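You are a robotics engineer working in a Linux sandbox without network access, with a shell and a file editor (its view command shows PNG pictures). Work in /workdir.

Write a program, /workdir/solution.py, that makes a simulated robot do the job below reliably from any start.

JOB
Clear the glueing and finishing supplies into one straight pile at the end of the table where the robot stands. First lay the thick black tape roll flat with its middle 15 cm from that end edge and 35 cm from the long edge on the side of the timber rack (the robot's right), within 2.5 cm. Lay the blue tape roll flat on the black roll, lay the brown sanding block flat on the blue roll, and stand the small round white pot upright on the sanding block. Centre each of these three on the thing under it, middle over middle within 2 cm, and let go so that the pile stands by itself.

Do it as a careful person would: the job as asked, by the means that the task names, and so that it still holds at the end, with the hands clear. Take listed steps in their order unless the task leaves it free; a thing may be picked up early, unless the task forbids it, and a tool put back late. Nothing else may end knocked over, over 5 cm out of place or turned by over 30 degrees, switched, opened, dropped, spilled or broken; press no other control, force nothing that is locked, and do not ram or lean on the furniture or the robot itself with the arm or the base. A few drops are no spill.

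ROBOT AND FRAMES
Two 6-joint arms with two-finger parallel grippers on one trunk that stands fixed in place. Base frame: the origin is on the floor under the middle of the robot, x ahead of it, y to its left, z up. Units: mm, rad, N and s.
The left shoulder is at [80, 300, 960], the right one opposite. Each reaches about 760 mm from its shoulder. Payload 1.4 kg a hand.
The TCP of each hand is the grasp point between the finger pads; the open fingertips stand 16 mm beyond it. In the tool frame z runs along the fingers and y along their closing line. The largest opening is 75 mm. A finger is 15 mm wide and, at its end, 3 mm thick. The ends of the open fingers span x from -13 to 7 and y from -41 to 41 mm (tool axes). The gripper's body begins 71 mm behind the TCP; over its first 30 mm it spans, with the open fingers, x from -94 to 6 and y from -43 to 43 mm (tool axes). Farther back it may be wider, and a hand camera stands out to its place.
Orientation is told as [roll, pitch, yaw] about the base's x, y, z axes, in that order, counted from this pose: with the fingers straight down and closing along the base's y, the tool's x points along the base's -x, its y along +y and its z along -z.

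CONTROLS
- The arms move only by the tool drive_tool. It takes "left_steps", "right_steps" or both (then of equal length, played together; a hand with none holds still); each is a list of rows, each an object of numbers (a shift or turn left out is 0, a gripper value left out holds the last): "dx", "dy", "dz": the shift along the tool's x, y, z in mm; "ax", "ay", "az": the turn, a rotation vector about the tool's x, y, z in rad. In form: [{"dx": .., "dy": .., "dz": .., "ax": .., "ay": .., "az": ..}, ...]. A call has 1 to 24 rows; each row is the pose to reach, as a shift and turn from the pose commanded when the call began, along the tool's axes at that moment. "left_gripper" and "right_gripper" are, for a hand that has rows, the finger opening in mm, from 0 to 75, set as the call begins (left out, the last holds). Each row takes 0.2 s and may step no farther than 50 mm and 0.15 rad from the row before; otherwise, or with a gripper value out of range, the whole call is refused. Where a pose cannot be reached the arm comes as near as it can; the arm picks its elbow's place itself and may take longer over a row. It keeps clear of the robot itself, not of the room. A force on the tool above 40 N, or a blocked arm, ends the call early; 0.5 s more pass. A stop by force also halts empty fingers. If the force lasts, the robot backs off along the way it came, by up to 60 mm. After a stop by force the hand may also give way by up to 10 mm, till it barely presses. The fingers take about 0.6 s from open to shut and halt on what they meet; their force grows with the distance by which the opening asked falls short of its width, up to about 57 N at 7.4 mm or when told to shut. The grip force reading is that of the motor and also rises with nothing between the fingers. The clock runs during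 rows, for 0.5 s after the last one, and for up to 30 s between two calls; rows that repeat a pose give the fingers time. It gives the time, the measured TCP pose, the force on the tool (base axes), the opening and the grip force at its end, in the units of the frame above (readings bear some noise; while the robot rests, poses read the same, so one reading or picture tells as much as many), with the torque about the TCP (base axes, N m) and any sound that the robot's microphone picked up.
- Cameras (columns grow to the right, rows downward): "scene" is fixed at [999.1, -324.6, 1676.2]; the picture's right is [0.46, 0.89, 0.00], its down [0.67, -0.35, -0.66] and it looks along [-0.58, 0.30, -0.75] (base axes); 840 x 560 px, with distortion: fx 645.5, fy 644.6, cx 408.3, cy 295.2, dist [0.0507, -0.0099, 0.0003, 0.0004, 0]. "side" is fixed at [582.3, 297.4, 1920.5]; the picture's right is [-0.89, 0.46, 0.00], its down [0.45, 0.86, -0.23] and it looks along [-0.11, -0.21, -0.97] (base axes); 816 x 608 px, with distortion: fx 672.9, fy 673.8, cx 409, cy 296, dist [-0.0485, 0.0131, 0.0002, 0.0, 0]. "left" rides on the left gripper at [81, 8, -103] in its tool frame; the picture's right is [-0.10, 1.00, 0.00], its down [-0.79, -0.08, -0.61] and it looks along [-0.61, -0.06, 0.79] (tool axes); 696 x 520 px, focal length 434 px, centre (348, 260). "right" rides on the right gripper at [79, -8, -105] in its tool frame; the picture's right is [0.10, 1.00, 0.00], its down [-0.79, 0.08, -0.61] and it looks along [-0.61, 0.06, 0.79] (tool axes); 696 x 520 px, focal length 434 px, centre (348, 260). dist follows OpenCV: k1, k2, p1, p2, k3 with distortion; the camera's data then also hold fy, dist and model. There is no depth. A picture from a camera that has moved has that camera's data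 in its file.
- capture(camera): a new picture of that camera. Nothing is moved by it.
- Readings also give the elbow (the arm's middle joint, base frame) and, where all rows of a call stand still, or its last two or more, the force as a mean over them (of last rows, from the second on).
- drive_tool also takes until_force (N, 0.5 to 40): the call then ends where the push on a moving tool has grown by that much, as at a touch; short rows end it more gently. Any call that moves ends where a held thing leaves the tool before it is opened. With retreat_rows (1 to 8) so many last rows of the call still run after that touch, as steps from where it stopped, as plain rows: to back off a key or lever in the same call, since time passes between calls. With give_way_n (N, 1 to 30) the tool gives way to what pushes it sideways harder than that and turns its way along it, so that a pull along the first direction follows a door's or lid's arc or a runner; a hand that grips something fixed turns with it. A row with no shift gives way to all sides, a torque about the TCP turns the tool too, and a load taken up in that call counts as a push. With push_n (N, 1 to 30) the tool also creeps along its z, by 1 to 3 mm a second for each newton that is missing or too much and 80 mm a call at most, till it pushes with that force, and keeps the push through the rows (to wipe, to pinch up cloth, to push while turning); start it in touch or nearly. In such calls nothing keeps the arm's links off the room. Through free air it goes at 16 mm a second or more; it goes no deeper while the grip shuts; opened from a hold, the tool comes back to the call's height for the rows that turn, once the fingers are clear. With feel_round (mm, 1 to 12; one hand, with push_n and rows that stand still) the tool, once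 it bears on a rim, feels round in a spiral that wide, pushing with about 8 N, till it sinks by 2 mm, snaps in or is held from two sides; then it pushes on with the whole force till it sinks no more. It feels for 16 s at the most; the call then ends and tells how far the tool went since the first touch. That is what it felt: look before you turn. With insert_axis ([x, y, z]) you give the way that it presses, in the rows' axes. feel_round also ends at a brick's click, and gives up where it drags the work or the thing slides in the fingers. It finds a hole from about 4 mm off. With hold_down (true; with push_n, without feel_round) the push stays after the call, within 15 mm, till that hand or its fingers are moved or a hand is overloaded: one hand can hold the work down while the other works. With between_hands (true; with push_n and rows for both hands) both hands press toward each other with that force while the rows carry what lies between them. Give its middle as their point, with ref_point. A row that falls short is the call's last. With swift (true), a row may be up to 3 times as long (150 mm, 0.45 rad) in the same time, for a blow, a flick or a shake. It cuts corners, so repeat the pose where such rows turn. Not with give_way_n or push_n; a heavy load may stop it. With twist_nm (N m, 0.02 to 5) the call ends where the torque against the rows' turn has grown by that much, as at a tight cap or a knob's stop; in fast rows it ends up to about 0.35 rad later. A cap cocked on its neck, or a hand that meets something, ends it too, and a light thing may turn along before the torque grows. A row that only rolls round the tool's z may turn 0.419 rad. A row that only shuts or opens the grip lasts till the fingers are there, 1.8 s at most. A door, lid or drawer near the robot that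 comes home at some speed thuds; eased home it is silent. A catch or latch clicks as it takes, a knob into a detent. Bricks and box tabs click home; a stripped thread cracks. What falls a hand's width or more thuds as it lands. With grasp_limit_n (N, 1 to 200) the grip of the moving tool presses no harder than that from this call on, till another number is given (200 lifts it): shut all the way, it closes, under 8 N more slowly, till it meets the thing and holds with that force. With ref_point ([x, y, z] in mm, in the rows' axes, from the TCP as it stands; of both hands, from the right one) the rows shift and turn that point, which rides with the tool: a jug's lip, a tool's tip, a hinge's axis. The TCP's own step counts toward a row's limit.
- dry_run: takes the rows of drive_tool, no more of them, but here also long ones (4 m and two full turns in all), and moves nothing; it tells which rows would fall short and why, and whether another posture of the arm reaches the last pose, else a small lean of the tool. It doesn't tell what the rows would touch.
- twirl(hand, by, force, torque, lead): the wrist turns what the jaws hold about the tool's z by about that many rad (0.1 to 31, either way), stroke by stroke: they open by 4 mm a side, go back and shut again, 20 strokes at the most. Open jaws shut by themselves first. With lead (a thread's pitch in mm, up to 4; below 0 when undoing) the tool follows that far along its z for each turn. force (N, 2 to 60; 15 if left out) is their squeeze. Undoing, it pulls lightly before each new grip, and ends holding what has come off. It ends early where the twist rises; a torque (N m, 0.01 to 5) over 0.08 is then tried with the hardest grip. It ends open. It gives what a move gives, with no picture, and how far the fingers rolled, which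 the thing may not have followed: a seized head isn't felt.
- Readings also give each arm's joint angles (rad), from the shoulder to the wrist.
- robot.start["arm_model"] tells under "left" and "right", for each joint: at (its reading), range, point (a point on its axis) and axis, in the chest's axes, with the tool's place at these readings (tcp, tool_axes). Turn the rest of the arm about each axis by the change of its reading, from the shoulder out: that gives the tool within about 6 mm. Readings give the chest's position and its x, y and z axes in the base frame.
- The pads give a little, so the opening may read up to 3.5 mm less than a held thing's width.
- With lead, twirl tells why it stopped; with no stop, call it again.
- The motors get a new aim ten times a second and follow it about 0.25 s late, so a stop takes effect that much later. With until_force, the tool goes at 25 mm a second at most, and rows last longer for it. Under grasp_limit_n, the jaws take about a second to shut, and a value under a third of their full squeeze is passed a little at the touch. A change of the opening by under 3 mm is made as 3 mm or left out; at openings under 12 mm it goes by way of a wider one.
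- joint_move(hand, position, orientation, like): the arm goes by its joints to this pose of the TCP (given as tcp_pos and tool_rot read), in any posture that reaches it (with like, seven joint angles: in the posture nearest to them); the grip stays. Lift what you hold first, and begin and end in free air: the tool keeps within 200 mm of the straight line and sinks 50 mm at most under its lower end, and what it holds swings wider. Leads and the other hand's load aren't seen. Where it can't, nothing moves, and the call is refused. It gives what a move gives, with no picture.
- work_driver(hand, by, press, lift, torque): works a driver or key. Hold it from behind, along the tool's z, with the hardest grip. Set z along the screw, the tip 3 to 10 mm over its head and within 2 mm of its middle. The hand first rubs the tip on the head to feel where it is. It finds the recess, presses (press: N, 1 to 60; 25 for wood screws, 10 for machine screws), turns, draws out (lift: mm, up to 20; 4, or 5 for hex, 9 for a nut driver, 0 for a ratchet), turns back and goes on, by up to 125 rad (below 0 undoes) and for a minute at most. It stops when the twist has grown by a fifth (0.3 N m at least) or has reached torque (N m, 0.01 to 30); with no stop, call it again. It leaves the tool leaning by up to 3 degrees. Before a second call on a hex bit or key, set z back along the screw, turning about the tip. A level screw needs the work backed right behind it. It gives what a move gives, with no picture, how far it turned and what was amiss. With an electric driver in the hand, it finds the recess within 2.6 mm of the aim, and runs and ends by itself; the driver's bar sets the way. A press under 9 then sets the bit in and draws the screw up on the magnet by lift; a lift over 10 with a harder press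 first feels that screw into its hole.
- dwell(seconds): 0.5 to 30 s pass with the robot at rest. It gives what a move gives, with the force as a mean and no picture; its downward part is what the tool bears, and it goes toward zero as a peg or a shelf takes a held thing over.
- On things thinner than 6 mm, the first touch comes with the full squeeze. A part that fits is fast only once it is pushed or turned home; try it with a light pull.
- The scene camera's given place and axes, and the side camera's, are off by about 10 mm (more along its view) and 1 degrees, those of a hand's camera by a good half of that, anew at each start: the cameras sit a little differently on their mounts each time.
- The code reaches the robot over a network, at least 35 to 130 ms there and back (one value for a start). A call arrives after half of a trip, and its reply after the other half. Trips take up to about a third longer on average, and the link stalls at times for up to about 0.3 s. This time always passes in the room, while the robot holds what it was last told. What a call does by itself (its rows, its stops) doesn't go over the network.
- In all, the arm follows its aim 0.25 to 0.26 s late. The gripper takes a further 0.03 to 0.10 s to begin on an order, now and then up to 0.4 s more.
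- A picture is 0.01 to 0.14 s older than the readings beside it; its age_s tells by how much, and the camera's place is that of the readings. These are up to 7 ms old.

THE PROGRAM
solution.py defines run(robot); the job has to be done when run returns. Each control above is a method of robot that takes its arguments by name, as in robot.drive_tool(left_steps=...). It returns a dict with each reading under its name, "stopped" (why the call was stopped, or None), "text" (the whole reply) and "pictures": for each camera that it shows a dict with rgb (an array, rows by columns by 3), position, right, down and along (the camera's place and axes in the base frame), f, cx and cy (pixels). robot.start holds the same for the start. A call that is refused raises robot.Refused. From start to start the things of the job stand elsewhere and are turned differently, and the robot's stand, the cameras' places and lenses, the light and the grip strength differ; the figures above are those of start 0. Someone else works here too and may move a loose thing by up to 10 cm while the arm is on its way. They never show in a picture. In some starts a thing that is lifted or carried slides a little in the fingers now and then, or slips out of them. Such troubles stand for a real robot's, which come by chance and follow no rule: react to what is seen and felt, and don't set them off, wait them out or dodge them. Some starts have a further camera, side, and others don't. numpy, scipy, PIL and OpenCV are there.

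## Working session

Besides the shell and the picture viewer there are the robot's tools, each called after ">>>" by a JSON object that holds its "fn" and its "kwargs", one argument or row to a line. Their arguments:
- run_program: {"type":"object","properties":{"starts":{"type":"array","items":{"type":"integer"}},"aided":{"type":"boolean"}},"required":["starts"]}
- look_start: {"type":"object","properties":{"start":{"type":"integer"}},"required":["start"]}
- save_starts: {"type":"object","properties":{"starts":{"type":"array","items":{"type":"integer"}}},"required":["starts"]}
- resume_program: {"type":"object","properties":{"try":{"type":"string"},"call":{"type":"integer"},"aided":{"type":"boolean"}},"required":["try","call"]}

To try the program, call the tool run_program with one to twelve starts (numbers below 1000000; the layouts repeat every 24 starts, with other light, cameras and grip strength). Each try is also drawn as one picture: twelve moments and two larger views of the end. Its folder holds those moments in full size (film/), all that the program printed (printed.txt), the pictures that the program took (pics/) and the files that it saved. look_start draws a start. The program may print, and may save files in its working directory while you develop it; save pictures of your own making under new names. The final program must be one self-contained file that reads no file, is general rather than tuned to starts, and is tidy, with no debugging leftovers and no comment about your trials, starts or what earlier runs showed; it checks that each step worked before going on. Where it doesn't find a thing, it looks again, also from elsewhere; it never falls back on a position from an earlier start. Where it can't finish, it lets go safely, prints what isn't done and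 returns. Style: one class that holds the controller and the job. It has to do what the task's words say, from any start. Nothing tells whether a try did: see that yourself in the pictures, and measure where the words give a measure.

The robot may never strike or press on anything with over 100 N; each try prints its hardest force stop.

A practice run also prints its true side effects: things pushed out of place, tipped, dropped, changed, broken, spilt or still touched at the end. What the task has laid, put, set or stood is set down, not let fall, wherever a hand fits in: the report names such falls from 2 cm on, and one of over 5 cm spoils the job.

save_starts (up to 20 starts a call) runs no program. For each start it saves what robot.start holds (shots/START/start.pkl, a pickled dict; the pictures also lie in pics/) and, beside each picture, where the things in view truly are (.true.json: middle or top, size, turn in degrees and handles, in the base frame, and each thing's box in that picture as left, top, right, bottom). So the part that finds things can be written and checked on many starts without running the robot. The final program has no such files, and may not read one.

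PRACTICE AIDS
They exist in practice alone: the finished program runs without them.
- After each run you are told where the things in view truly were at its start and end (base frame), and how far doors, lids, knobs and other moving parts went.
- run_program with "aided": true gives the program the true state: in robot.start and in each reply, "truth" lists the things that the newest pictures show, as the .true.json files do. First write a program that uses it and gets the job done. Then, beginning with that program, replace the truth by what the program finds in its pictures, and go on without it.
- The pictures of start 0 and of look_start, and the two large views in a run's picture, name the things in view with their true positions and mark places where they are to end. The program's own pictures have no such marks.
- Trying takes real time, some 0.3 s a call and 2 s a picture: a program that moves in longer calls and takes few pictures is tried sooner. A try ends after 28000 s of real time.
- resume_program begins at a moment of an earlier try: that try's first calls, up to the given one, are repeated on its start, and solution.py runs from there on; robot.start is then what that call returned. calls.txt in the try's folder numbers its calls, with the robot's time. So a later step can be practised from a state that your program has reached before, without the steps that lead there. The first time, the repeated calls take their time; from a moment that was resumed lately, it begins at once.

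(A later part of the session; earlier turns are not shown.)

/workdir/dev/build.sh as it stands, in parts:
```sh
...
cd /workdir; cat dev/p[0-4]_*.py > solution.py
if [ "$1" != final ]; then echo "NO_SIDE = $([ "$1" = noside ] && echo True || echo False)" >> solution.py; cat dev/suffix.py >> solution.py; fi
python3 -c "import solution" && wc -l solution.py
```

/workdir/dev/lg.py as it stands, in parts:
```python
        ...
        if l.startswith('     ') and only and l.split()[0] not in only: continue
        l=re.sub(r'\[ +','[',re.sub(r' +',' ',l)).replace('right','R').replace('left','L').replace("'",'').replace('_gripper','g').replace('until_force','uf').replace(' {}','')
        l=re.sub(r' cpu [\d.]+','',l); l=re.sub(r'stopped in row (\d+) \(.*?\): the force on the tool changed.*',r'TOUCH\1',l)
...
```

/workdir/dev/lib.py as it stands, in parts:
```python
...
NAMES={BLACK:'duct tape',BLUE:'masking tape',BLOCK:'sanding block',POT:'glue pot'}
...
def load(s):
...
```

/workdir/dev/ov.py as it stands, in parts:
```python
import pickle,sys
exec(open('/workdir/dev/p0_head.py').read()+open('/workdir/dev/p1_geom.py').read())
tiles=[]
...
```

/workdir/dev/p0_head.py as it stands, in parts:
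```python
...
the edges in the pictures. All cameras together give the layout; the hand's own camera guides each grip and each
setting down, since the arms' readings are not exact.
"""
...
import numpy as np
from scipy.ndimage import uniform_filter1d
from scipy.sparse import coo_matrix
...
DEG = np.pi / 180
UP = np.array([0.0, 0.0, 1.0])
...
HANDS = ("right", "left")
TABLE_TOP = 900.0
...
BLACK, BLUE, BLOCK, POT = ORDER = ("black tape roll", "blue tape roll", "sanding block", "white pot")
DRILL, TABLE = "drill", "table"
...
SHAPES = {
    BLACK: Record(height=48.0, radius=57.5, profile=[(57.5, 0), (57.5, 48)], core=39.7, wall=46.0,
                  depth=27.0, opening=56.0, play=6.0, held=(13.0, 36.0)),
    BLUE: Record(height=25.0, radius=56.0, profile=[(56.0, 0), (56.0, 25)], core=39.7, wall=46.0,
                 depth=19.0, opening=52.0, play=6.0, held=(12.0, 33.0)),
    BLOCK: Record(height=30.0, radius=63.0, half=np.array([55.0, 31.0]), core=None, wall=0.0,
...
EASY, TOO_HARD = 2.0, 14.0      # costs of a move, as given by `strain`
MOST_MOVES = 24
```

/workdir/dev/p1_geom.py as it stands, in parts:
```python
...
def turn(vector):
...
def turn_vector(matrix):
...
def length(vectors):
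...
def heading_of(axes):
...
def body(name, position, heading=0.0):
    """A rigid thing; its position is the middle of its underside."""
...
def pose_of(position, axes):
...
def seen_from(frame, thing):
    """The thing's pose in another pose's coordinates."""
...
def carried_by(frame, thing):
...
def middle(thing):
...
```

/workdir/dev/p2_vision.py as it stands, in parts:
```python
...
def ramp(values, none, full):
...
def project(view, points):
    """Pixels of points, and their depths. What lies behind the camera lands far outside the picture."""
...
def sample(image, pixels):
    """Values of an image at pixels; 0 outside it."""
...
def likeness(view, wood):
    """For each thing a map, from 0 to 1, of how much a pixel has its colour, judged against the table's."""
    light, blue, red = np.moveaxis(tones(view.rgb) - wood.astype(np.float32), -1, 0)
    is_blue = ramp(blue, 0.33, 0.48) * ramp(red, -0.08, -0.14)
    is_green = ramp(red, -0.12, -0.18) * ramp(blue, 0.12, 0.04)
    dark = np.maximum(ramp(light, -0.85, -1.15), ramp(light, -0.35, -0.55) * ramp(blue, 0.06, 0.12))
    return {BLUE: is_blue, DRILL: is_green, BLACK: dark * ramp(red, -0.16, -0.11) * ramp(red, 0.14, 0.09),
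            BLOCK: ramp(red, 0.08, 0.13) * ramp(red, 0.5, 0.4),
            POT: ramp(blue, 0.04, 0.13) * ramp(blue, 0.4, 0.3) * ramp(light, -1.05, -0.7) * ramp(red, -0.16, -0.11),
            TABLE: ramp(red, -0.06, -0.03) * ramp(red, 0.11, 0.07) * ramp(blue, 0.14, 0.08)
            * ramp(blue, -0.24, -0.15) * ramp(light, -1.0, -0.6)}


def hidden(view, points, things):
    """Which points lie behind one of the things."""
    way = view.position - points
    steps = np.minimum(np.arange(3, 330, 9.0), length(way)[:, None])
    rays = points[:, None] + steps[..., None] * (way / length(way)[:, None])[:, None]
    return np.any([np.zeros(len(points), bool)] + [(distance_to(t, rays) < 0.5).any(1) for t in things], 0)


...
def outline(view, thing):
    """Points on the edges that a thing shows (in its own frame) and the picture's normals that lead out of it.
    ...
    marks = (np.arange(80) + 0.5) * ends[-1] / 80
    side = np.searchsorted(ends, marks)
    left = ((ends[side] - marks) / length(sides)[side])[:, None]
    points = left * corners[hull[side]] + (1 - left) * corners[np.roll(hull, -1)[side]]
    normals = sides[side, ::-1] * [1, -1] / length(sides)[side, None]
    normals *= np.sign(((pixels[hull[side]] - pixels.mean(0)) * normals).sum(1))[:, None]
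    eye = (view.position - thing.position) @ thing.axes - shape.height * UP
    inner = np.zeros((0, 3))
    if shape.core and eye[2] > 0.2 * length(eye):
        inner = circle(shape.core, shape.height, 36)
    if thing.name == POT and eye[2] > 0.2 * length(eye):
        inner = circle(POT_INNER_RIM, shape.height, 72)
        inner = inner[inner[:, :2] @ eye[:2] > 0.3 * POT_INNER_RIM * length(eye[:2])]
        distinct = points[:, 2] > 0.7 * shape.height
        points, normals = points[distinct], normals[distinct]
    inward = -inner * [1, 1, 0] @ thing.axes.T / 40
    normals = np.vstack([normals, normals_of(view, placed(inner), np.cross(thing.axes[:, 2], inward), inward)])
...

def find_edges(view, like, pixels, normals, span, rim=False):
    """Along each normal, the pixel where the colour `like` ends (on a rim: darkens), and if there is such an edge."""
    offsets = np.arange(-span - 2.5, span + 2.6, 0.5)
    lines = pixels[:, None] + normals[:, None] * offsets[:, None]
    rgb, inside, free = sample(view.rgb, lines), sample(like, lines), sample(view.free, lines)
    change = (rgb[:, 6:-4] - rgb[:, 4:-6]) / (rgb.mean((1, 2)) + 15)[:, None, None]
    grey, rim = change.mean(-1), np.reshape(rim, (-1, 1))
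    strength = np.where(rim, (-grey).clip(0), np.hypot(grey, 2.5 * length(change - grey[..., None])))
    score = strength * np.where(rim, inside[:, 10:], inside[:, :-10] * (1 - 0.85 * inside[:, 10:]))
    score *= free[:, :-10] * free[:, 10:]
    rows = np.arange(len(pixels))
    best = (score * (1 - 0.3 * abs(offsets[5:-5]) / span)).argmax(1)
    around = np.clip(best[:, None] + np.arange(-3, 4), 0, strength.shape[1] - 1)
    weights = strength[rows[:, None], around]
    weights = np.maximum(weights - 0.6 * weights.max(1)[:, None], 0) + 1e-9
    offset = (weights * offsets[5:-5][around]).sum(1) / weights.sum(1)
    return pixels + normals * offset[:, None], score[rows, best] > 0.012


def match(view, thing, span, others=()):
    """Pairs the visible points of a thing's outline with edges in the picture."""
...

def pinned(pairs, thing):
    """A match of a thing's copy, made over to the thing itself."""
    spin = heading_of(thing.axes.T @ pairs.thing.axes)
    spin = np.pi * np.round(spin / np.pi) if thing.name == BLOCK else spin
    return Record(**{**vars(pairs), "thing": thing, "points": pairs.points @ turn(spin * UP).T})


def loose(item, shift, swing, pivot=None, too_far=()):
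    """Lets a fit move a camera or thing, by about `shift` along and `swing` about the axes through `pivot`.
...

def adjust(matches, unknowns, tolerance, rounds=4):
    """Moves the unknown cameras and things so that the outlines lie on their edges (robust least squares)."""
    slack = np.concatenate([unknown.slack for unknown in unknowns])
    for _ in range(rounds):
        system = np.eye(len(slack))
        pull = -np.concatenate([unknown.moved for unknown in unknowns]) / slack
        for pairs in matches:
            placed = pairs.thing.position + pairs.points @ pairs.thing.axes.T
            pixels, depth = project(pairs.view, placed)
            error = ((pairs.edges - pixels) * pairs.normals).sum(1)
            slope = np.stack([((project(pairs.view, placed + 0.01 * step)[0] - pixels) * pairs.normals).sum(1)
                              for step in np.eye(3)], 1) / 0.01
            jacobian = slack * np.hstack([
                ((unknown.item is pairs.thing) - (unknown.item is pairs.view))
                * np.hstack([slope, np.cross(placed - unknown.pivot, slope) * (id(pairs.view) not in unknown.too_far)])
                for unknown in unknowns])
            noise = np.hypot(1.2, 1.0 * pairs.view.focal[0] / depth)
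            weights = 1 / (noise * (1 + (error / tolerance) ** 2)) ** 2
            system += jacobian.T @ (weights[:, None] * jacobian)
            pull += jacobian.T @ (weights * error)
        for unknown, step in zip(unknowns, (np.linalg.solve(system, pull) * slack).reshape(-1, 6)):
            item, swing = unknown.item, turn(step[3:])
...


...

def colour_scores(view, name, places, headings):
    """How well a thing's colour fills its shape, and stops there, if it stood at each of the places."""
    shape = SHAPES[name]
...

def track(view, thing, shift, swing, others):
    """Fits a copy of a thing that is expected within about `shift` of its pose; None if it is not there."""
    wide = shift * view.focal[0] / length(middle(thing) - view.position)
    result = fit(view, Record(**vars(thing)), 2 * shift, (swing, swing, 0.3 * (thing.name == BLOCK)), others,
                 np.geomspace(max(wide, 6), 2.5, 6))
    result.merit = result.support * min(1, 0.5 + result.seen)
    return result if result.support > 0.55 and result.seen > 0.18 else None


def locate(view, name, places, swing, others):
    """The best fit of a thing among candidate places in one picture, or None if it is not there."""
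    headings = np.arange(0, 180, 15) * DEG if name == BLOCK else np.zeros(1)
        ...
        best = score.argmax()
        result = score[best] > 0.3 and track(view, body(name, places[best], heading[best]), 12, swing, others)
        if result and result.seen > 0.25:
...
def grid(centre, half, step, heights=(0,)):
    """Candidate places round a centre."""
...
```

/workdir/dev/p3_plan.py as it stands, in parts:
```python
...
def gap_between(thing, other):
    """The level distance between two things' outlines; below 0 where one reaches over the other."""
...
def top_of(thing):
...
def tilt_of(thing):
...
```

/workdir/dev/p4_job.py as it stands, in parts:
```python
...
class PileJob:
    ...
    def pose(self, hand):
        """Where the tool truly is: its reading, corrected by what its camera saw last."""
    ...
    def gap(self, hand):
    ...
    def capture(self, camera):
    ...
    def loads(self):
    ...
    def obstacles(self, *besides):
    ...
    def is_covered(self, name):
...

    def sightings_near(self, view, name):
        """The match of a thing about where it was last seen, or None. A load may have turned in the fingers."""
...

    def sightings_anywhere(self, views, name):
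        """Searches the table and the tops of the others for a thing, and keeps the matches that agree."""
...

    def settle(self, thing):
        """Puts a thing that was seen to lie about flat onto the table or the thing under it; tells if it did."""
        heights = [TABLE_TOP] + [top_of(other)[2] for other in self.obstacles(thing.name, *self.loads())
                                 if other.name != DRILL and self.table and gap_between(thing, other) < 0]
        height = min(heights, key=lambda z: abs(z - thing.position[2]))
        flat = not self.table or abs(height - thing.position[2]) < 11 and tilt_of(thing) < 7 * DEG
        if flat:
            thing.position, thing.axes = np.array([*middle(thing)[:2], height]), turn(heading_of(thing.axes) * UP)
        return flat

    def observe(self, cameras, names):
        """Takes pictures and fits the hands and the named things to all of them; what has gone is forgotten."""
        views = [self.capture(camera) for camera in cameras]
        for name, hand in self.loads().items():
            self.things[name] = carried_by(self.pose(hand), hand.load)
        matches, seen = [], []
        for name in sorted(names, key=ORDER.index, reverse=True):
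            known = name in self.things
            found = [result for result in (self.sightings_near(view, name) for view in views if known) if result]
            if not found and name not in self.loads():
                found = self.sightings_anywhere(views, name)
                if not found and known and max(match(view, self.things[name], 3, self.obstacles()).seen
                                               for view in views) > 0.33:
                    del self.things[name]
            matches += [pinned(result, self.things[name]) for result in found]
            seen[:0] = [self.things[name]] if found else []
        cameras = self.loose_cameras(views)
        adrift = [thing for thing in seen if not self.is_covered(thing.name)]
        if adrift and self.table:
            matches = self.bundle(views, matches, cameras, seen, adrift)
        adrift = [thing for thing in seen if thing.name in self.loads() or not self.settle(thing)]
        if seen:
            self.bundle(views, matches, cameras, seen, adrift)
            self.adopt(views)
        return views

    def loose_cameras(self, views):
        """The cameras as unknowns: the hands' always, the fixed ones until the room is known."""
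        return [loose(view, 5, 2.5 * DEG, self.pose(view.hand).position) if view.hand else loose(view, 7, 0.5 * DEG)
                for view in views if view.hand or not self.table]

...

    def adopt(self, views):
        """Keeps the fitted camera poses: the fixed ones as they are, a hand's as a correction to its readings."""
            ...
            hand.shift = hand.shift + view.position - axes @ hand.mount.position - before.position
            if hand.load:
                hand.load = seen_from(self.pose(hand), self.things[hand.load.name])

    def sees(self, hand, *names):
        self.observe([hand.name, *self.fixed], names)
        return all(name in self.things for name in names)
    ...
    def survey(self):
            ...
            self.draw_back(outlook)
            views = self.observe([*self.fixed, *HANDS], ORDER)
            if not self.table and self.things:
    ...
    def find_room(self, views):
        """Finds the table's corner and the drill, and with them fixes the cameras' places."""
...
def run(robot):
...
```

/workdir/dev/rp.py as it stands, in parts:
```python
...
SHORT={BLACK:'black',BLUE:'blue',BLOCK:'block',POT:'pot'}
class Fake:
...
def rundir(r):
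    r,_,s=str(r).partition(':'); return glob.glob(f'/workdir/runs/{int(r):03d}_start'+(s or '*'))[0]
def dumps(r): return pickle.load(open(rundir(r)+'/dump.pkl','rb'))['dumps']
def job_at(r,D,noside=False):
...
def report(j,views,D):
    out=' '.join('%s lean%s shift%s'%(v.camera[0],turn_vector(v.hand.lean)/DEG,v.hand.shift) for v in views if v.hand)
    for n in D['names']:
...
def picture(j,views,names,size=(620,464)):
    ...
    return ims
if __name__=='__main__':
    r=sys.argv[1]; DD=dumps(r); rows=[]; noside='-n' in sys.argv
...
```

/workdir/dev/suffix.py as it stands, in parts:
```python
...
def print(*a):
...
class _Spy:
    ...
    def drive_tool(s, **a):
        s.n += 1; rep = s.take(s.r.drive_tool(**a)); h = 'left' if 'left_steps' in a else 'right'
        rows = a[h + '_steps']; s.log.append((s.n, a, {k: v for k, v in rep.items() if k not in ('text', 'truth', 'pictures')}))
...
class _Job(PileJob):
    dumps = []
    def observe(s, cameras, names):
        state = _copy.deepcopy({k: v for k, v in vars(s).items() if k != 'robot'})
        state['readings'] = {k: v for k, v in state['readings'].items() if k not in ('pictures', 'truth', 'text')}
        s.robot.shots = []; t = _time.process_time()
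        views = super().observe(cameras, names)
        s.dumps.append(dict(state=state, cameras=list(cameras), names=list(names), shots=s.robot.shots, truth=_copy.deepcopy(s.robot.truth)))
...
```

View /tmp/a.png

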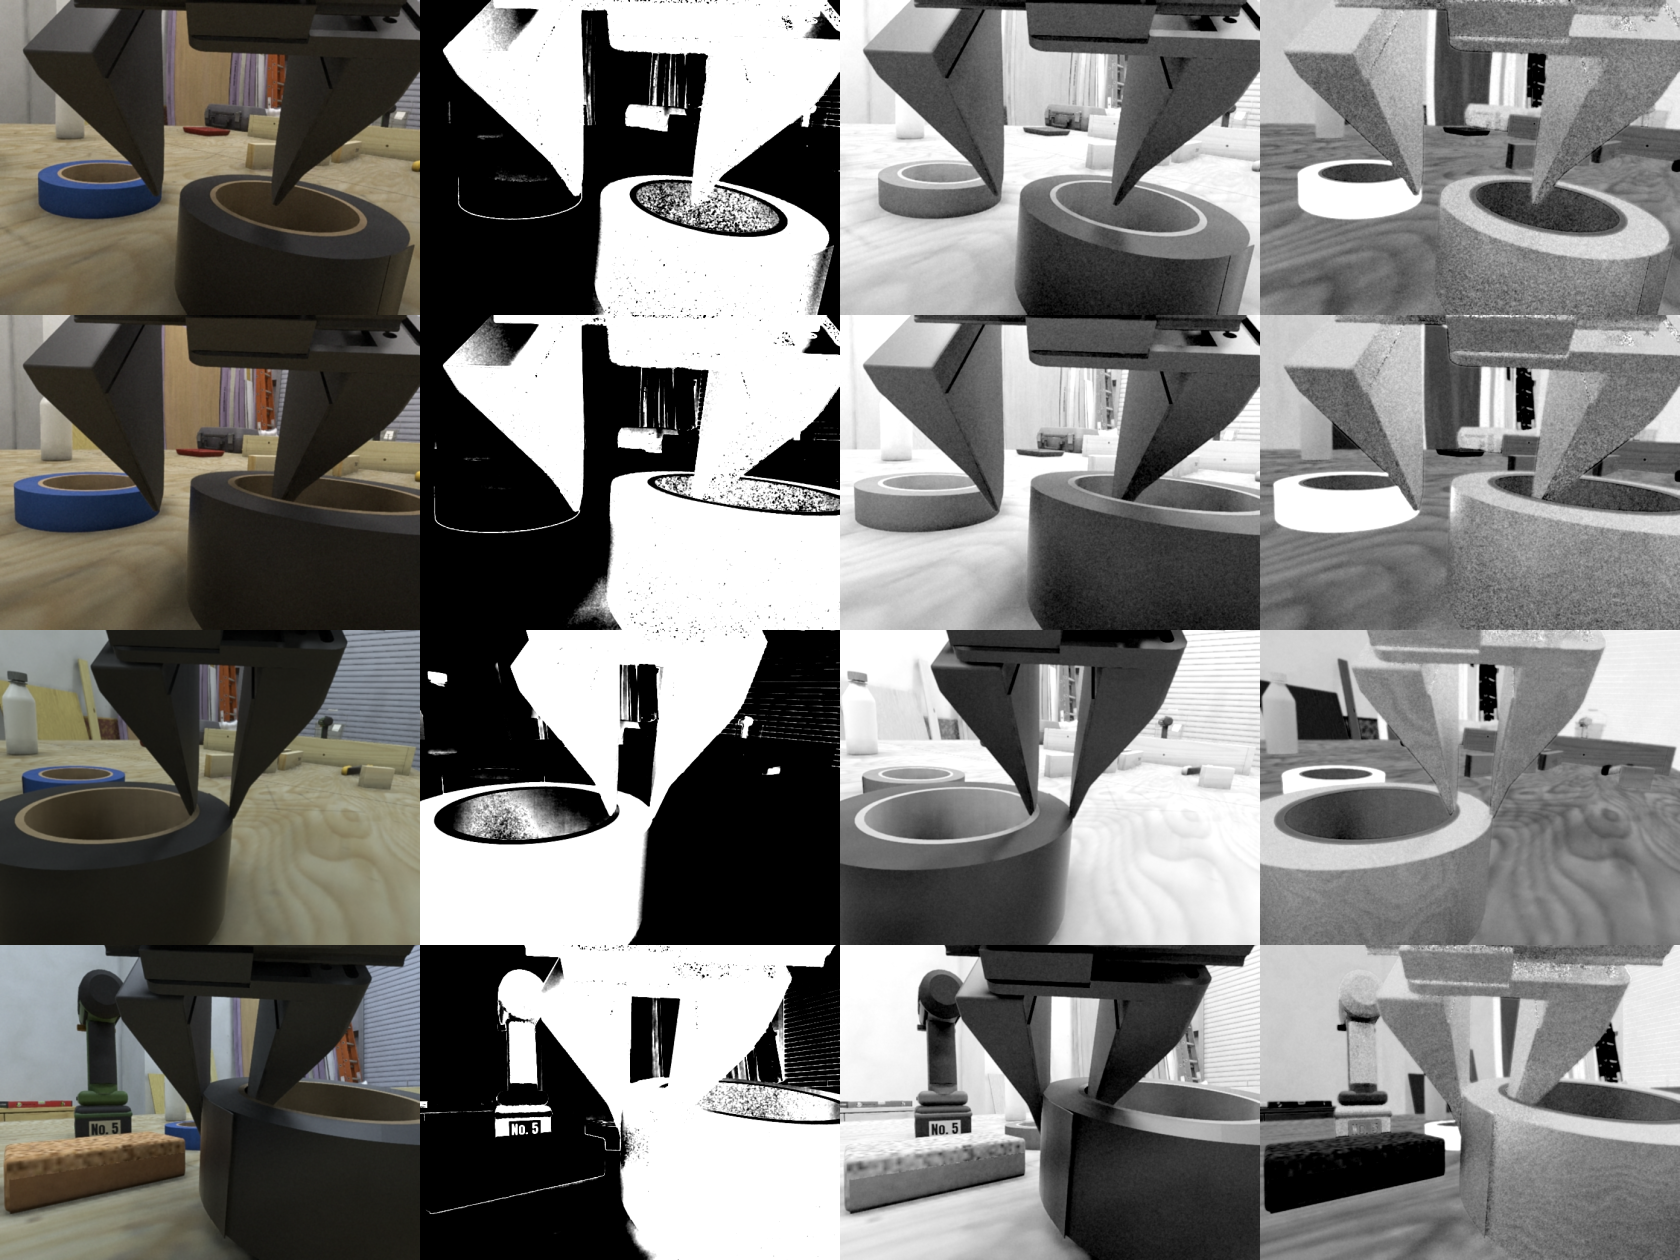

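```bash
cd /workdir/dev; nproc; cat > seq.py <<'EOF'
# sequential replay of recorded runs through the present perception: seq.py [-n] [-v] run[:start] ...
import os
os.environ['OMP_NUM_THREADS']=os.environ['OPENBLAS_NUM_THREADS']='1'
from rp import *
cv2.setNumThreads(1)
def replay(r,noside=False,verbose=False,stop=None):
    P=pickle.load(open(rundir(r)+'/dump.pkl','rb')); DD,log=P['dumps'],P['log']
    j,_=job_at(r,DD[0],noside); done=DD[0]['shots'][0][0]; out=[]; off=0; cpu=0; bad=0; errs=[]
    for k,D in enumerate(DD):
        first=D['shots'][0][0]
        for n,a,rep in log:
            if done<n<first:
                j.readings.update(rep); h=j.hands['left' if 'left_steps' in a else 'right']; g=a.get(h.name+'_gripper')
                if g==0 and len(a[h.name+'_steps'])==6 and j.things:
                    t=min(j.things.values(),key=lambda t:length(top_of(t)-j.pose(h).position)); 
                    dl=D['state']['hands'][h.name].load
                    if dl and dl.name in j.things: t=j.things[dl.name]
                    h.load=seen_from(j.pose(h),t)
                elif h.load and g: name=h.load.name; h.load=None; name in j.things and j.settle(j.things[name])
                if h.load and j.gap(h)<SHAPES[h.load.name].held[0]: j.things.pop(h.load.name,None); h.load=None
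        done=first; j.readings.update(D['state']['readings']); j.robot=Fake(rundir(r),D['shots'])
        cams=[c for c in D['cameras'] if not(noside and c=='side')]
        if 'left' in cams and 'right' in cams:
            for h in j.hands.values(): h.lean,h.shift=h.at_rest or (h.lean,h.shift)
        t=time.process_time(); views=j.observe(cams,D['names']) if j.observe.__code__.co_argcount==3 else j.observe(cams)
        if not j.table and j.things: j.find_room(views)
        cpu+=time.process_time()-t
        if k==0 and D['truth']: off=np.mean([middle(t)-D['truth'][NAMES[n]]['centre'] for n,t in j.things.items()],0)*[1,1,0]
        notes=[]
        for n in ORDER:
            tr=D['truth'].get(NAMES[n])
            if n not in j.things:
                if not tr or tr['centre'][2]>880: notes.append(SHORT[n]+' LOST')
                continue
            th=j.things[n]
            if tr:
                e=middle(th)-tr['centre']-off; errs.append(length(e))
                if length(e)>5.5 or abs(tilt_of(th)/DEG-min(tr['tilt'],180-tr['tilt']))>4.5: notes.append('%s%s err%s tilt %.0f/%d'%(SHORT[n],'*'*(n in j.loads()),e,tilt_of(th)/DEG,tr['tilt']))
            for v in views:
                m=match(v,th,3,j.obstacles())
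                if v.hand and m.seen>0.25 and m.support<0.45: notes.append('%s%s %s %.2f/%.2f'%(SHORT[n],'*'*(n in j.loads()),v.camera[:2],m.support,m.seen))
        bad+=bool(notes)
        if notes or verbose: out.append('  obs%d %s %s'%(k,' '.join('lean%s shift%s'%(turn_vector(v.hand.lean)/DEG,v.hand.shift) for v in views if v.hand) if verbose else '','; '.join(notes)))
        if k==stop: return j,views,D
    return '%s: %d obs, %d bad, cpu %.1f/obs, err %.1f'%(r,len(DD),bad,cpu/len(DD),np.mean(errs or [0])),out
def job(a):
    try: return replay(*a)
    except Exception:
        import traceback; return a[0]+' '+traceback.format_exc(),[]
if __name__=='__main__':
    from multiprocessing import Pool
    rs=[]
    for a in sys.argv[1:]:
        if a[0]!='-': rs+=[a] if ':' in a else [a+':'+p.split('start')[1] for p in sorted(glob.glob(f'/workdir/runs/{int(a):03d}_*'))]
    lim=1000 if '-v' in sys.argv or '-a' in sys.argv else 4
    for head,out in Pool().imap(job,[(r,'-n' in sys.argv,'-v' in sys.argv) for r in rs]):
        if out or '-q' not in sys.argv: print(head); [print(l[:200]) for l in out[:lim]]
EOF
time python3 seq.py 6 7
```

```text
2
6:1: 40 obs, 9 bad, cpu 0.9/obs, err 1.1
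  obs4  black ri 0.24/0.53
  obs5  black* ri 0.33/0.49
  obs6  black* err[-0.4 -0.6  0.5] tilt 8/3; black* ri 0.03/0.44; block ri 0.40/1.00
  obs7  black* err[ 0.7 -1.1 -0.5] tilt 10/4
6:2: 30 obs, 1 bad, cpu 0.7/obs, err 0.6
  obs29  pot err[-5.7  6.  -0.5] tilt 0/0
6:23: 54 obs, 12 bad, cpu 0.9/obs, err 3.8
  obs9  black* err[-1.7  0.1  0.4] tilt 7/2
  obs14  block err[-76.7   7.1  -0. ] tilt 0/0
  obs15  block err[-76.7   7.1  -0. ] tilt 0/0
  obs16  block err[-76.7   7.1  -0. ] tilt 0/0
6:8: 76 obs, 7 bad, cpu 0.7/obs, err 1.1
  obs39  black le 0.24/0.26
  obs40  black le 0.30/0.46; blue le 0.14/0.35
  obs41  black le 0.22/0.45; block* err[ 8.2 -4.7  8.2] tilt 2/2
  obs42  black le 0.36/0.35; blue le 0.38/0.33; block* err[ 7.  -5.   6.8] tilt 1/1
7:10: 38 obs, 2 bad, cpu 0.9/obs, err 1.0
  obs31  pot ri 0.38/0.93
  obs32  pot* ri 0.43/0.85
7:11: 37 obs, 4 bad, cpu 0.9/obs, err 0.9
  obs5  black* err[-3.  -7.5 -2. ] tilt 36/2; black* ri 0.30/0.68
  obs6  black* err[-2.8 -6.7  0. ] tilt 45/2
  obs7  black* err[-2.7 -6.9 -1.6] tilt 46/2
  obs16  pot le 0.10/0.88
7:12: 43 obs, 6 bad, cpu 0.8/obs, err 0.9
  obs19  pot le 0.17/0.44
  obs22  pot le 0.37/0.47
  obs24  blue ri 0.36/0.56
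  obs25  black ri 0.40/0.38
7:13: 40 obs, 2 bad, cpu 0.8/obs, err 1.2
  obs8  black* err[ 2.3  1.5 -0.8] tilt 8/0
  obs32  pot ri 0.40/0.90
7:2: 39 obs, 3 bad, cpu 0.9/obs, err 0.5
  obs17  black le 0.42/0.31
  obs18  black le 0.44/0.35
  obs32  pot ri 0.34/0.89
7:3: 51 obs, 2 bad, cpu 1.1/obs, err 0.7
  obs5  black* err[0.  1.4 1.6] tilt 16/2; black* ri 0.21/0.42
  obs28  pot le 0.25/1.00
7:4: 54 obs, 14 bad, cpu 0.9/obs, err 1.1
  obs1  black ri 0.15/0.58; blue ri 0.15/0.88
  obs4  blue ri 0.24/0.85
  obs5  black ri 0.14/0.28; blue ri 0.00/0.79
  obs7  blue ri 0.15/0.65
7:5: 39 obs, 0 bad, cpu 0.9/obs, err 0.6
7:6: 61 obs, 24 bad, cpu 1.0/obs, err 2.7
  obs14  black le 0.42/0.45
  obs16  black err[ -6.3  11.5 -13.8] tilt 5/0
  obs17  black err[ -6.3  11.5 -13.8] tilt 5/0
  obs18  black err[ -6.3  11.5 -13.8] tilt 5/0; black le 0.14/0.66
7:9: 64 obs, 31 bad, cpu 0.8/obs, err 1.7
  obs3  blue ri 0.43/0.44
  obs4  black* err[ 4.2 -1.3 -0. ] tilt 14/2; black* ri 0.38/0.59
  obs5  black* err[1.7 0.7 1.5] tilt 6/11
  obs6  black* err[1.  0.  0.2] tilt 1/9
real	5m19.103s
user	10m9.609s
sys	0m6.462s
```

```bash
cd /workdir/dev; cat > hv.py <<'EOF'
# hand views only: hv.py [-n] run:start/obs ...
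from rp import *
ims=[]; noside='-n' in sys.argv
for a in [a for a in sys.argv[1:] if a[0]!='-']:
    r,k,*c=a.split('/'); D=dumps(r)[int(k)]; j,cams=job_at(r,D,noside); views=j.observe(cams,D['names']) if j.observe.__code__.co_argcount==3 else j.observe(cams)
    if '-v' in sys.argv: D['names']=ORDER; print('obs',k,report(j,views,D))
    v=[v for v in views if (v.camera==c[0] if c else v.hand)][0]
    im=picture(j,[v],list(j.things),(480,360))[0].copy(); im=(255*(im/255.)**0.7).astype(np.uint8); cv2.putText(im,a,(5,20),0,0.7,(0,255,255),2); ims.append(im)
cols=min(4 if len(ims)%3 or len(ims)>9 else 3,len(ims))
while len(ims)%cols: ims.append(0*ims[0])
cv2.imwrite('/tmp/a.png',np.vstack([np.hstack(ims[i:i+cols]) for i in range(0,len(ims),cols)])); print('ok')
EOF
python3 hv.py 6:1/4 6:1/6 6:8/39 6:8/41 7:10/31 7:11/16/left 7:12/19 7:12/24 7:2/17 7:9/3 7:9/4 7:13/8/right
```

```text
ok
```

View /tmp/a.png

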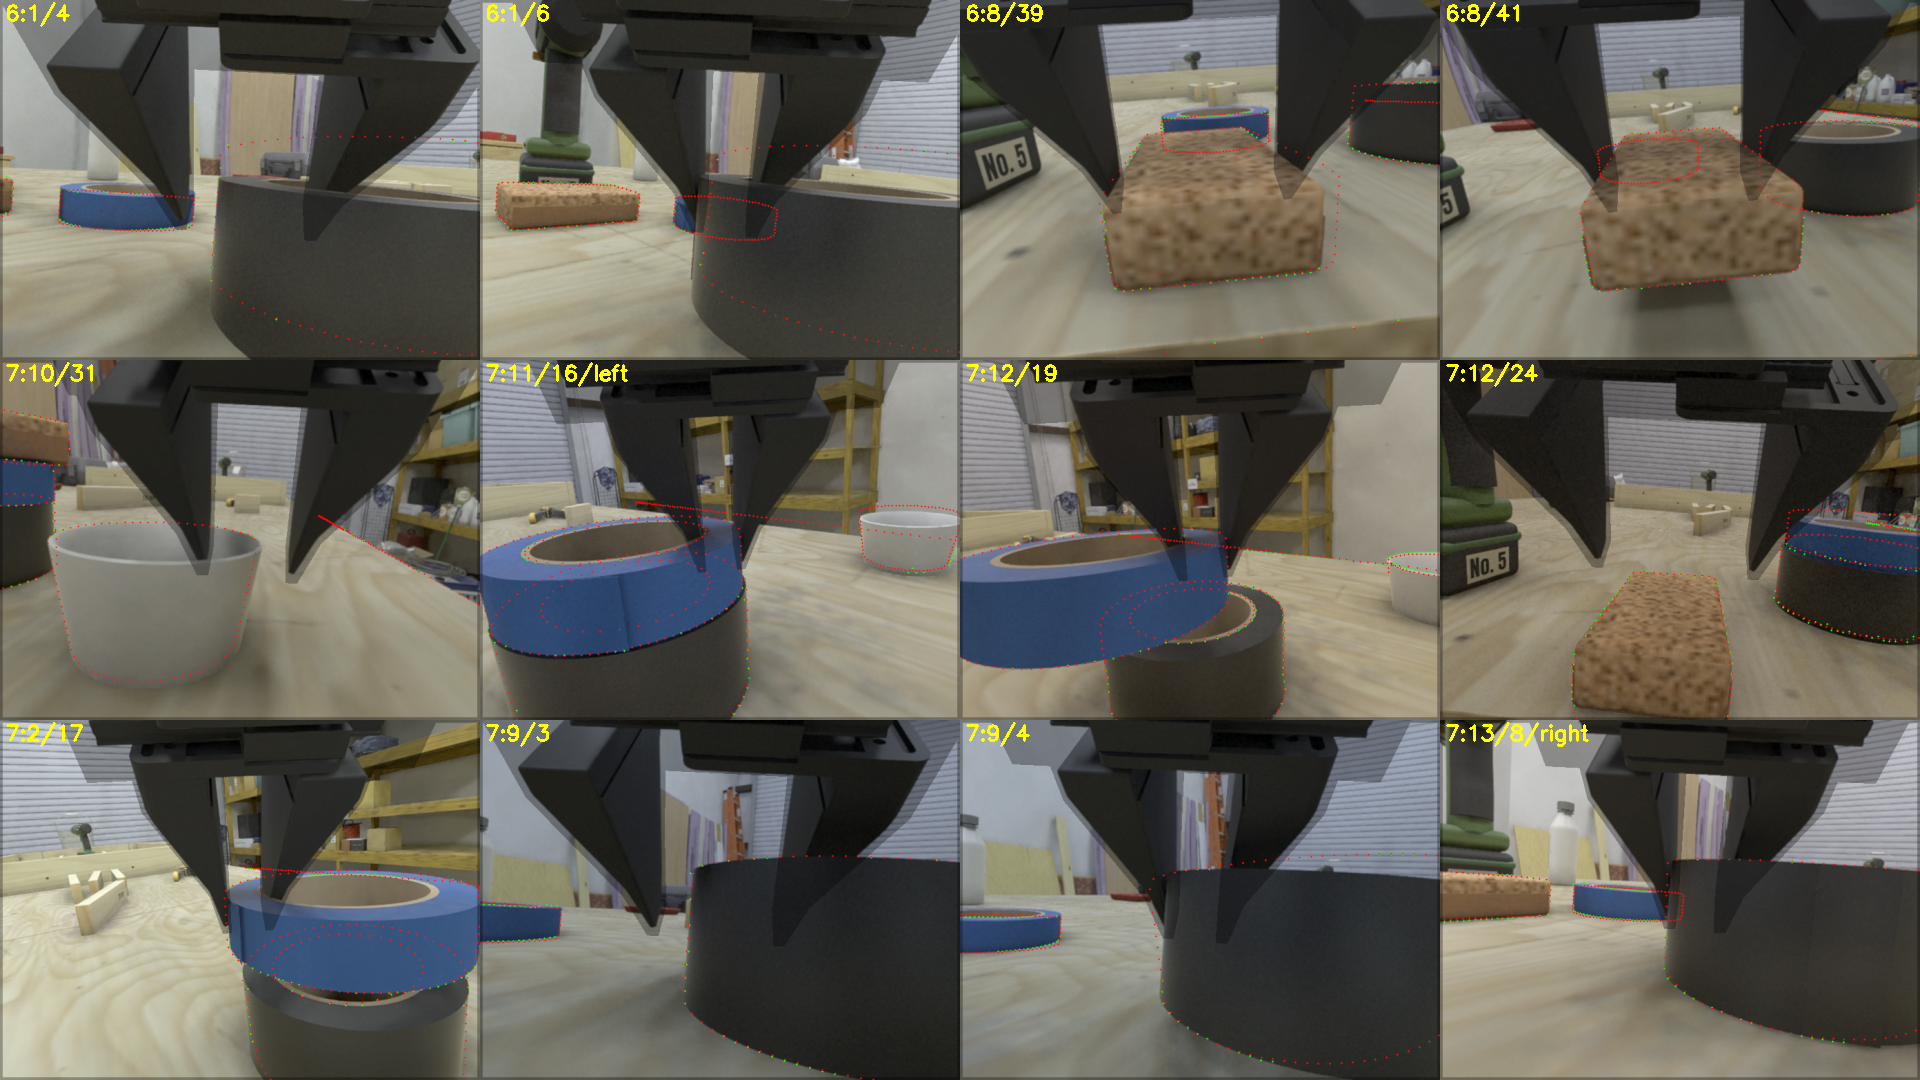

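```bash
cd /workdir/dev; mkdir -p old && cp p?_*.py old/ && python3 - <<'EOF'
s=open('p2_vision.py').read()
s=s.replace('''    return {BLUE: is_blue, DRILL: is_green, BLACK: dark * ramp(red, -0.16, -0.11) * ramp(red, 0.14, 0.09),
''','''    return {BLUE: is_blue, DRILL: is_green,
            BLACK: dark * ramp(red, -0.16, -0.11) * ramp(red, 0.14, 0.09) * ramp(blue, -0.14, -0.06),
''')
s=s.replace("if shape.core and eye[2] > 0.2 * length(eye):","if shape.core and eye[2] > 0.08 * length(eye):")
a,b=s.index("def find_edges("),s.index("def pinned(")
s=s[:a]+'''def scan(view, like, pixels, normals, span, rim):
    """Along each normal: offsets, the contrast there, and how well the colour `like` ends there (on a rim: darkens)."""
    offsets = np.arange(-span - 2.5, span + 2.6, 0.5)
    lines = pixels[:, None] + normals[:, None] * offsets[:, None]
    rgb, inside, free = sample(view.rgb, lines), sample(like, lines), sample(view.free, lines)
    brightness = uniform_filter1d(rgb.mean(2), 21, axis=1)[:, 5:-5, None]
    change = (rgb[:, 6:-4] - rgb[:, 4:-6]) / (brightness + 15)
    grey, rim = change.mean(-1), np.reshape(rim, (-1, 1))
    contrast = np.where(rim, (-grey).clip(0), np.hypot(grey, 2.5 * length(change - grey[..., None])))
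    score = contrast * np.where(rim, inside[:, 10:], inside[:, :-10] * (1 - 0.85 * inside[:, 10:]))
    return offsets[5:-5], contrast, score * free[:, :-10] * free[:, 10:]


def find_edges(view, like, pixels, normals, span, rim=False):
    """The best edge along each normal, and whether there is one."""
    offsets, contrast, score = scan(view, like, pixels, normals, span, rim)
    rows = np.arange(len(pixels))
    best = (score * (1 - 0.3 * abs(offsets) / span)).argmax(1)
    around = np.clip(best[:, None] + np.arange(-3, 4), 0, len(offsets) - 1)
    weights = contrast[rows[:, None], around]
    weights = np.maximum(weights - 0.6 * weights.max(1)[:, None], 0) + 1e-9
    offset = (weights * offsets[around]).sum(1) / weights.sum(1)
    return pixels + normals * offset[:, None], score[rows, best] > FAINTEST_EDGE


def match(view, thing, span, others=()):
    """Pairs the visible points of a thing's outline with edges in the picture."""
    points, normals, rim = outline(view, thing)
    placed = thing.position + points @ thing.axes.T
    pixels = project(view, placed)[0]
    visible = np.all([sample(view.free, pixels + side * normals) > 0.99 for side in (-3, 3)], 0)
    visible[visible] = ~hidden(view, placed[visible], thing, others)
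    edges, found = find_edges(view, view.like[thing.name], pixels[visible], normals[visible], span, rim[visible])
    near = max(1.5, 0.8 * view.focal[0] / length(thing.position - view.position))
    close = found & (length(edges - pixels[visible]) < near)
    return Record(view=view, thing=thing, points=points[visible][found], normals=normals[visible][found],
                  edges=edges[found], seen=visible.sum() / max(len(visible), 1),
                  support=close.sum() / max(visible.sum(), 1))


'''+s[b:]
s=s.replace('''def hidden(view, points, things):
    """Which points lie behind one of the things."""
''','''def hidden(view, points, thing, others):
    """Which points of a thing lie behind one of the others."""
    things = [other for other in others if other.name != thing.name]
''')
a,b=s.index("def adjust("),s.index("def colour_scores(")
s=s[:a]+'''def budge(unknown, step):
    """Moves an unknown by a step that is given in units of its slack."""
    step, item = step * unknown.slack, unknown.item
    item.position = unknown.pivot + step[:3] + turn(step[3:]) @ (item.position - unknown.pivot)
    item.axes = turn(step[3:]) @ item.axes
    unknown.pivot += step[:3]
    unknown.moved += step / unknown.slack


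def leverage(view, thing, points, normals, unknowns):
    """For points of a thing: their pixels, how far the unknowns' slack moves them along the normals, and the noise."""
    placed = thing.position + points @ thing.axes.T
    pixels, depth = project(view, placed)
    slope = np.stack([((project(view, placed + 0.01 * step)[0] - pixels) * normals).sum(1) / 0.01
                      for step in np.eye(3)], 1)
    slopes = [((unknown.item is thing) - (unknown.item is view)) * unknown.slack
              * np.hstack([slope, np.cross(placed - unknown.pivot, slope) * (id(view) not in unknown.too_far)])
              for unknown in unknowns]
    return pixels, np.hstack(slopes), np.hypot(1.2, view.focal[0] / depth)


def adjust(matches, unknowns, tolerance, rounds=4):
    """Moves the unknown cameras and things so that the outlines lie on their edges (robust least squares)."""
    for _ in range(rounds):
        system = np.eye(6 * len(unknowns))
        pull = -np.concatenate([unknown.moved for unknown in unknowns])
        for pairs in matches:
            pixels, slopes, noise = leverage(pairs.view, pairs.thing, pairs.points, pairs.normals, unknowns)
            error = ((pairs.edges - pixels) * pairs.normals).sum(1)
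            weights = 1 / (noise * (1 + (error / tolerance) ** 2)) ** 2
            system += slopes.T @ (weights[:, None] * slopes)
            pull += slopes.T @ (weights * error)
        for unknown, step in zip(unknowns, np.linalg.solve(system, pull).reshape(-1, 6)):
            budge(unknown, step)


def search(view, things, unknown, others, span, spread):
    """Moves a camera or thing to where most of the outlines find edges, trying many starts at once."""
    slopes, options = [np.zeros((0, 6))], [np.zeros((0, 3))]
    for thing in things:
        points, normals, rim = outline(view, thing)
        pixels, slope, noise = leverage(view, thing, points, normals, [unknown])
        offsets, _, score = scan(view, view.like[thing.name], pixels, normals, span, rim)
        score[(score < maximum_filter1d(score, 13, axis=1)) | (score < 2 * FAINTEST_EDGE)] = 0
        best = np.argsort(-score, 1)[:, :3]
        useful = score.any(1) & ~hidden(view, thing.position + points @ thing.axes.T, thing, others)
        options.append((np.where(np.take_along_axis(score, best, 1), offsets[best], 1e4) / noise[:, None])[useful])
        slopes.append((slope / noise[:, None])[useful])
    slopes, options = np.vstack(slopes), np.vstack(options)
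    squares = (slopes[:, :, None] * slopes[:, None]).reshape(-1, 36)
    steps = np.random.default_rng(0).normal(size=(100, 6)) * np.linspace(0, spread, 100)[:, None]
    for tolerance in (6, 4, 3, 2, 1.5, 1, 1):
        errors = options - (steps @ slopes.T)[..., None]
        error = np.take_along_axis(errors, abs(errors).argmin(2)[..., None], 2)[..., 0]
        weights = 1 / (1 + (error / tolerance) ** 2) ** 2
        pull = (weights * error) @ slopes - 4 * (steps + unknown.moved)
        steps += np.linalg.solve((weights @ squares).reshape(-1, 6, 6) + 4 * np.eye(6), pull[..., None])[..., 0]
    budge(unknown, steps[(weights.sum(1) - length(steps + unknown.moved) ** 2).argmax()])


def fit(view, things, unknown, others, reach):
    """Fits a camera, or one thing, to a picture in which the outlines may be `reach` pixels off."""
    search(view, things, unknown, others, reach, 1.6)
    search(view, things, unknown, others, max(reach / 3, 6), 0.5)
    for span in (5, 3):
        adjust([match(view, thing, span, others) for thing in things], [unknown], 0.7 * span, 2)


'''+s[b:]
a,b=s.index("def track("),s.index("def locate(")
s=s[:a]+'''def track(view, thing, shift, swing, others):
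    """Fits a copy of a thing that is expected within about `shift` of its pose; None if it is not there."""
    thing = Record(**vars(thing))
    unknown = loose(thing, shift, (swing, swing, 0.2 * (thing.name == BLOCK)), middle(thing))
    fit(view, [thing], unknown, others, min(2 * shift * view.focal[0] / length(middle(thing) - view.position), 70))
    result = match(view, thing, 3, others)
    result.merit = result.support * min(1, 0.5 + result.seen)
    return result if result.support > 0.55 and result.seen > 0.18 else None


'''+s[b:]
s=s.replace("track(view, body(name, places[best], heading[best]), 12, swing, others)","track(view, body(name, places[best], heading[best]), 10, swing, others)")
open('p2_vision.py','w').write(s)

s=open('p0_head.py').read()
s=s.replace("import uniform_filter1d","import maximum_filter1d, uniform_filter1d").replace("MOST_MOVES = 24\n","MOST_MOVES = 24\nFAINTEST_EDGE = 0.012\n")
open('p0_head.py','w').write(s)

s=open('p4_job.py').read()
a,b=s.index("    def sightings_near("),s.index("    def sightings_anywhere(")
s=s[:a]+'''    def sighting_near(self, view, name):
        """The match of a thing about where it was last seen, or None. A load may have slid or turned in the fingers."""
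        known, others = self.things[name], self.obstacles(name)
        standing = match(view, known, 3, others)
        standing.merit = standing.support * min(1, 0.5 + standing.seen)
        if standing.support > 0.8 or standing.seen < 0.15:
            return standing if standing.seen > 0.15 else None
        if view.hand and view.hand is self.loads().get(name):
            tool, results = self.pose(view.hand), []
            for drop, angle in ((0, 0), (14, 0), (28, 0), (8, 20), (8, -20), (20, 20), (20, -20), (8, 45), (8, -45)):
                slid = pose_of(tool.position - drop * UP, tool.axes @ turn([0, angle * DEG, 0]))
                result = track(view, carried_by(slid, seen_from(tool, known)), 7, 6 * DEG, others)
                if result and result.support > 0.85:
                    return result
                results += [result] if result else []
            return max(results, key=lambda result: result.merit, default=None)
        result = track(view, known, 8, 3 * DEG, others)
        if result or name in self.loads() or self.is_covered(name):
            return result
        return locate(view, name, grid(known.position, 36, 6, (-10, 0, 10)), 3 * DEG, others)

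    def sightings(self, views, name):
        """A thing's matches in the pictures. If it should show but is found nowhere, it is forgotten."""
        found = []
        for view in views if name in self.things else ():
            result = self.sighting_near(view, name)
            found += [result] if result else []
            if result and view.hand and name in self.loads():
                self.things[name] = Record(**vars(result.thing))
        if found or name in self.loads():
            return found
        shows = name not in self.things or max(match(view, self.things[name], 3, self.obstacles()).seen
                                               for view in views) > 0.33
        if shows or not self.is_covered(name):
            found = self.sightings_anywhere(views, name)
        if shows and not found:
            self.things.pop(name, None)
        return found

'''+s[b:]
a,b=s.index("    def settle("),s.index("    def adopt(")
s=s[:a]+'''    def settle(self, thing):
        """Lays a thing flat on the table or on the thing under it; tells whether it lay about so already."""
        heights = [TABLE_TOP] + [top_of(other)[2] for other in self.obstacles(thing.name, *self.loads())
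                                 if other.name != DRILL and self.table and gap_between(thing, other) < 0]
        height = min(heights, key=lambda z: abs(z - thing.position[2]))
        thing.position, thing.axes = np.array([*middle(thing)[:2], height]), turn(heading_of(thing.axes) * UP)

    def agreement(self, views, thing):
        """The share of a thing's visible outlines that lies on edges."""
        matches = [match(view, thing, 3, self.obstacles()) for view in views]
        return (sum(pairs.seen * pairs.support for pairs in matches) + 0.2) / (sum(pairs.seen for pairs in matches) + 0.2)

    def observe(self, cameras):
        """Takes pictures and fits the hands and the things to all of them."""
        views = [self.capture(camera) for camera in cameras]
        for name, hand in self.loads().items():
            self.things[name] = carried_by(self.pose(hand), hand.load)
        cameras = self.loose_cameras(views)
        resting = [thing for thing in self.things.values() if thing.name not in self.loads()]
        for camera in cameras if self.table else ():
            fit(camera.item, resting, camera, self.obstacles(), 60)
            self.adopt([camera.item], False)
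        found = {name: self.sightings(views, name) for name in ORDER[::-1]}
        seen = [self.things[name] for name in ORDER if found[name]]
        matches = [pinned(result, thing) for thing in seen for result in found[thing.name]]
        for thing in seen:
            if thing.name not in self.loads():
                self.settle(thing)
        if seen:
            self.bundle(views, matches, cameras, seen, self.loads())
            for thing in seen if self.table else ():
                flat, agreement = Record(**vars(thing)), self.agreement(views, thing)
                if agreement < 0.6 and thing.name not in self.loads() and not self.is_covered(thing.name):
                    self.bundle(views, matches, [], [thing], [thing.name])
                    if self.agreement(views, thing) < agreement + 0.2:
                        vars(thing).update(vars(flat))
            self.adopt(views)
        return views

    def loose_cameras(self, views):
        """The cameras as unknowns: the hands' always, the fixed ones until the room is known."""
        return [loose(view, 6, 2 * DEG, self.pose(view.hand).position) if view.hand else loose(view, 7, 0.5 * DEG)
                for view in views if view.hand or not self.table]

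    def bundle(self, views, matches, cameras, things, adrift):
        """Fits cameras and things together. Things slide on their level, unless named as adrift."""
        unknowns = list(cameras)
        for thing in things:
            free, sided = thing.name in adrift, thing.name in (BLOCK, TABLE)
            unknowns.append(loose(thing, 15 * np.array([1, 1, free]), 8 * DEG * np.array([free, free, sided]),
                                  thing.position if thing.name == TABLE else middle(thing),
                                  [view for view in views if thing.name in self.loads() and not view.hand]))
        for tolerance in (60, 15, 4):
            adjust(matches, unknowns, tolerance, 2)
        for span in (6, 3):
            matches = [match(view, thing, span, self.obstacles()) for view in views for thing in things]
            adjust([pairs for pairs in matches if len(pairs.points) >= 10], unknowns, 0.7 * span, 2)

'''+s[b:]
s=s.replace("    def adopt(self, views):","    def adopt(self, views, seen=True):")
s=s.replace('''            if hand.load:
                hand.load = seen_from(self.pose(hand), self.things[hand.load.name])
''','''            if hand.load and seen:
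                hand.load = seen_from(self.pose(hand), self.things[hand.load.name])
            elif hand.load:
                self.things[hand.load.name] = carried_by(self.pose(hand), hand.load)
''')
s=s.replace("self.observe([hand.name, *self.fixed], names)","self.observe([hand.name, *self.fixed])").replace("self.observe([*self.fixed, *HANDS], ORDER)","self.observe([*self.fixed, *HANDS])")
open('p4_job.py','w').write(s)
s=open('suffix.py').read()
s=s.replace("    def observe(s, cameras, names):\n","    def observe(s, cameras):\n        names = ORDER\n").replace("super().observe(cameras, names)","super().observe(cameras)")
open('suffix.py','w').write(s)
EOF
python3 hv.py 6:1/4 6:1/6 6:8/39 7:4/1 7:4/4 7:11/5 7:3/5 7:12/24 7:6/16 7:9/4 7:10/31 7:13/8/right
```

```text
ok
```

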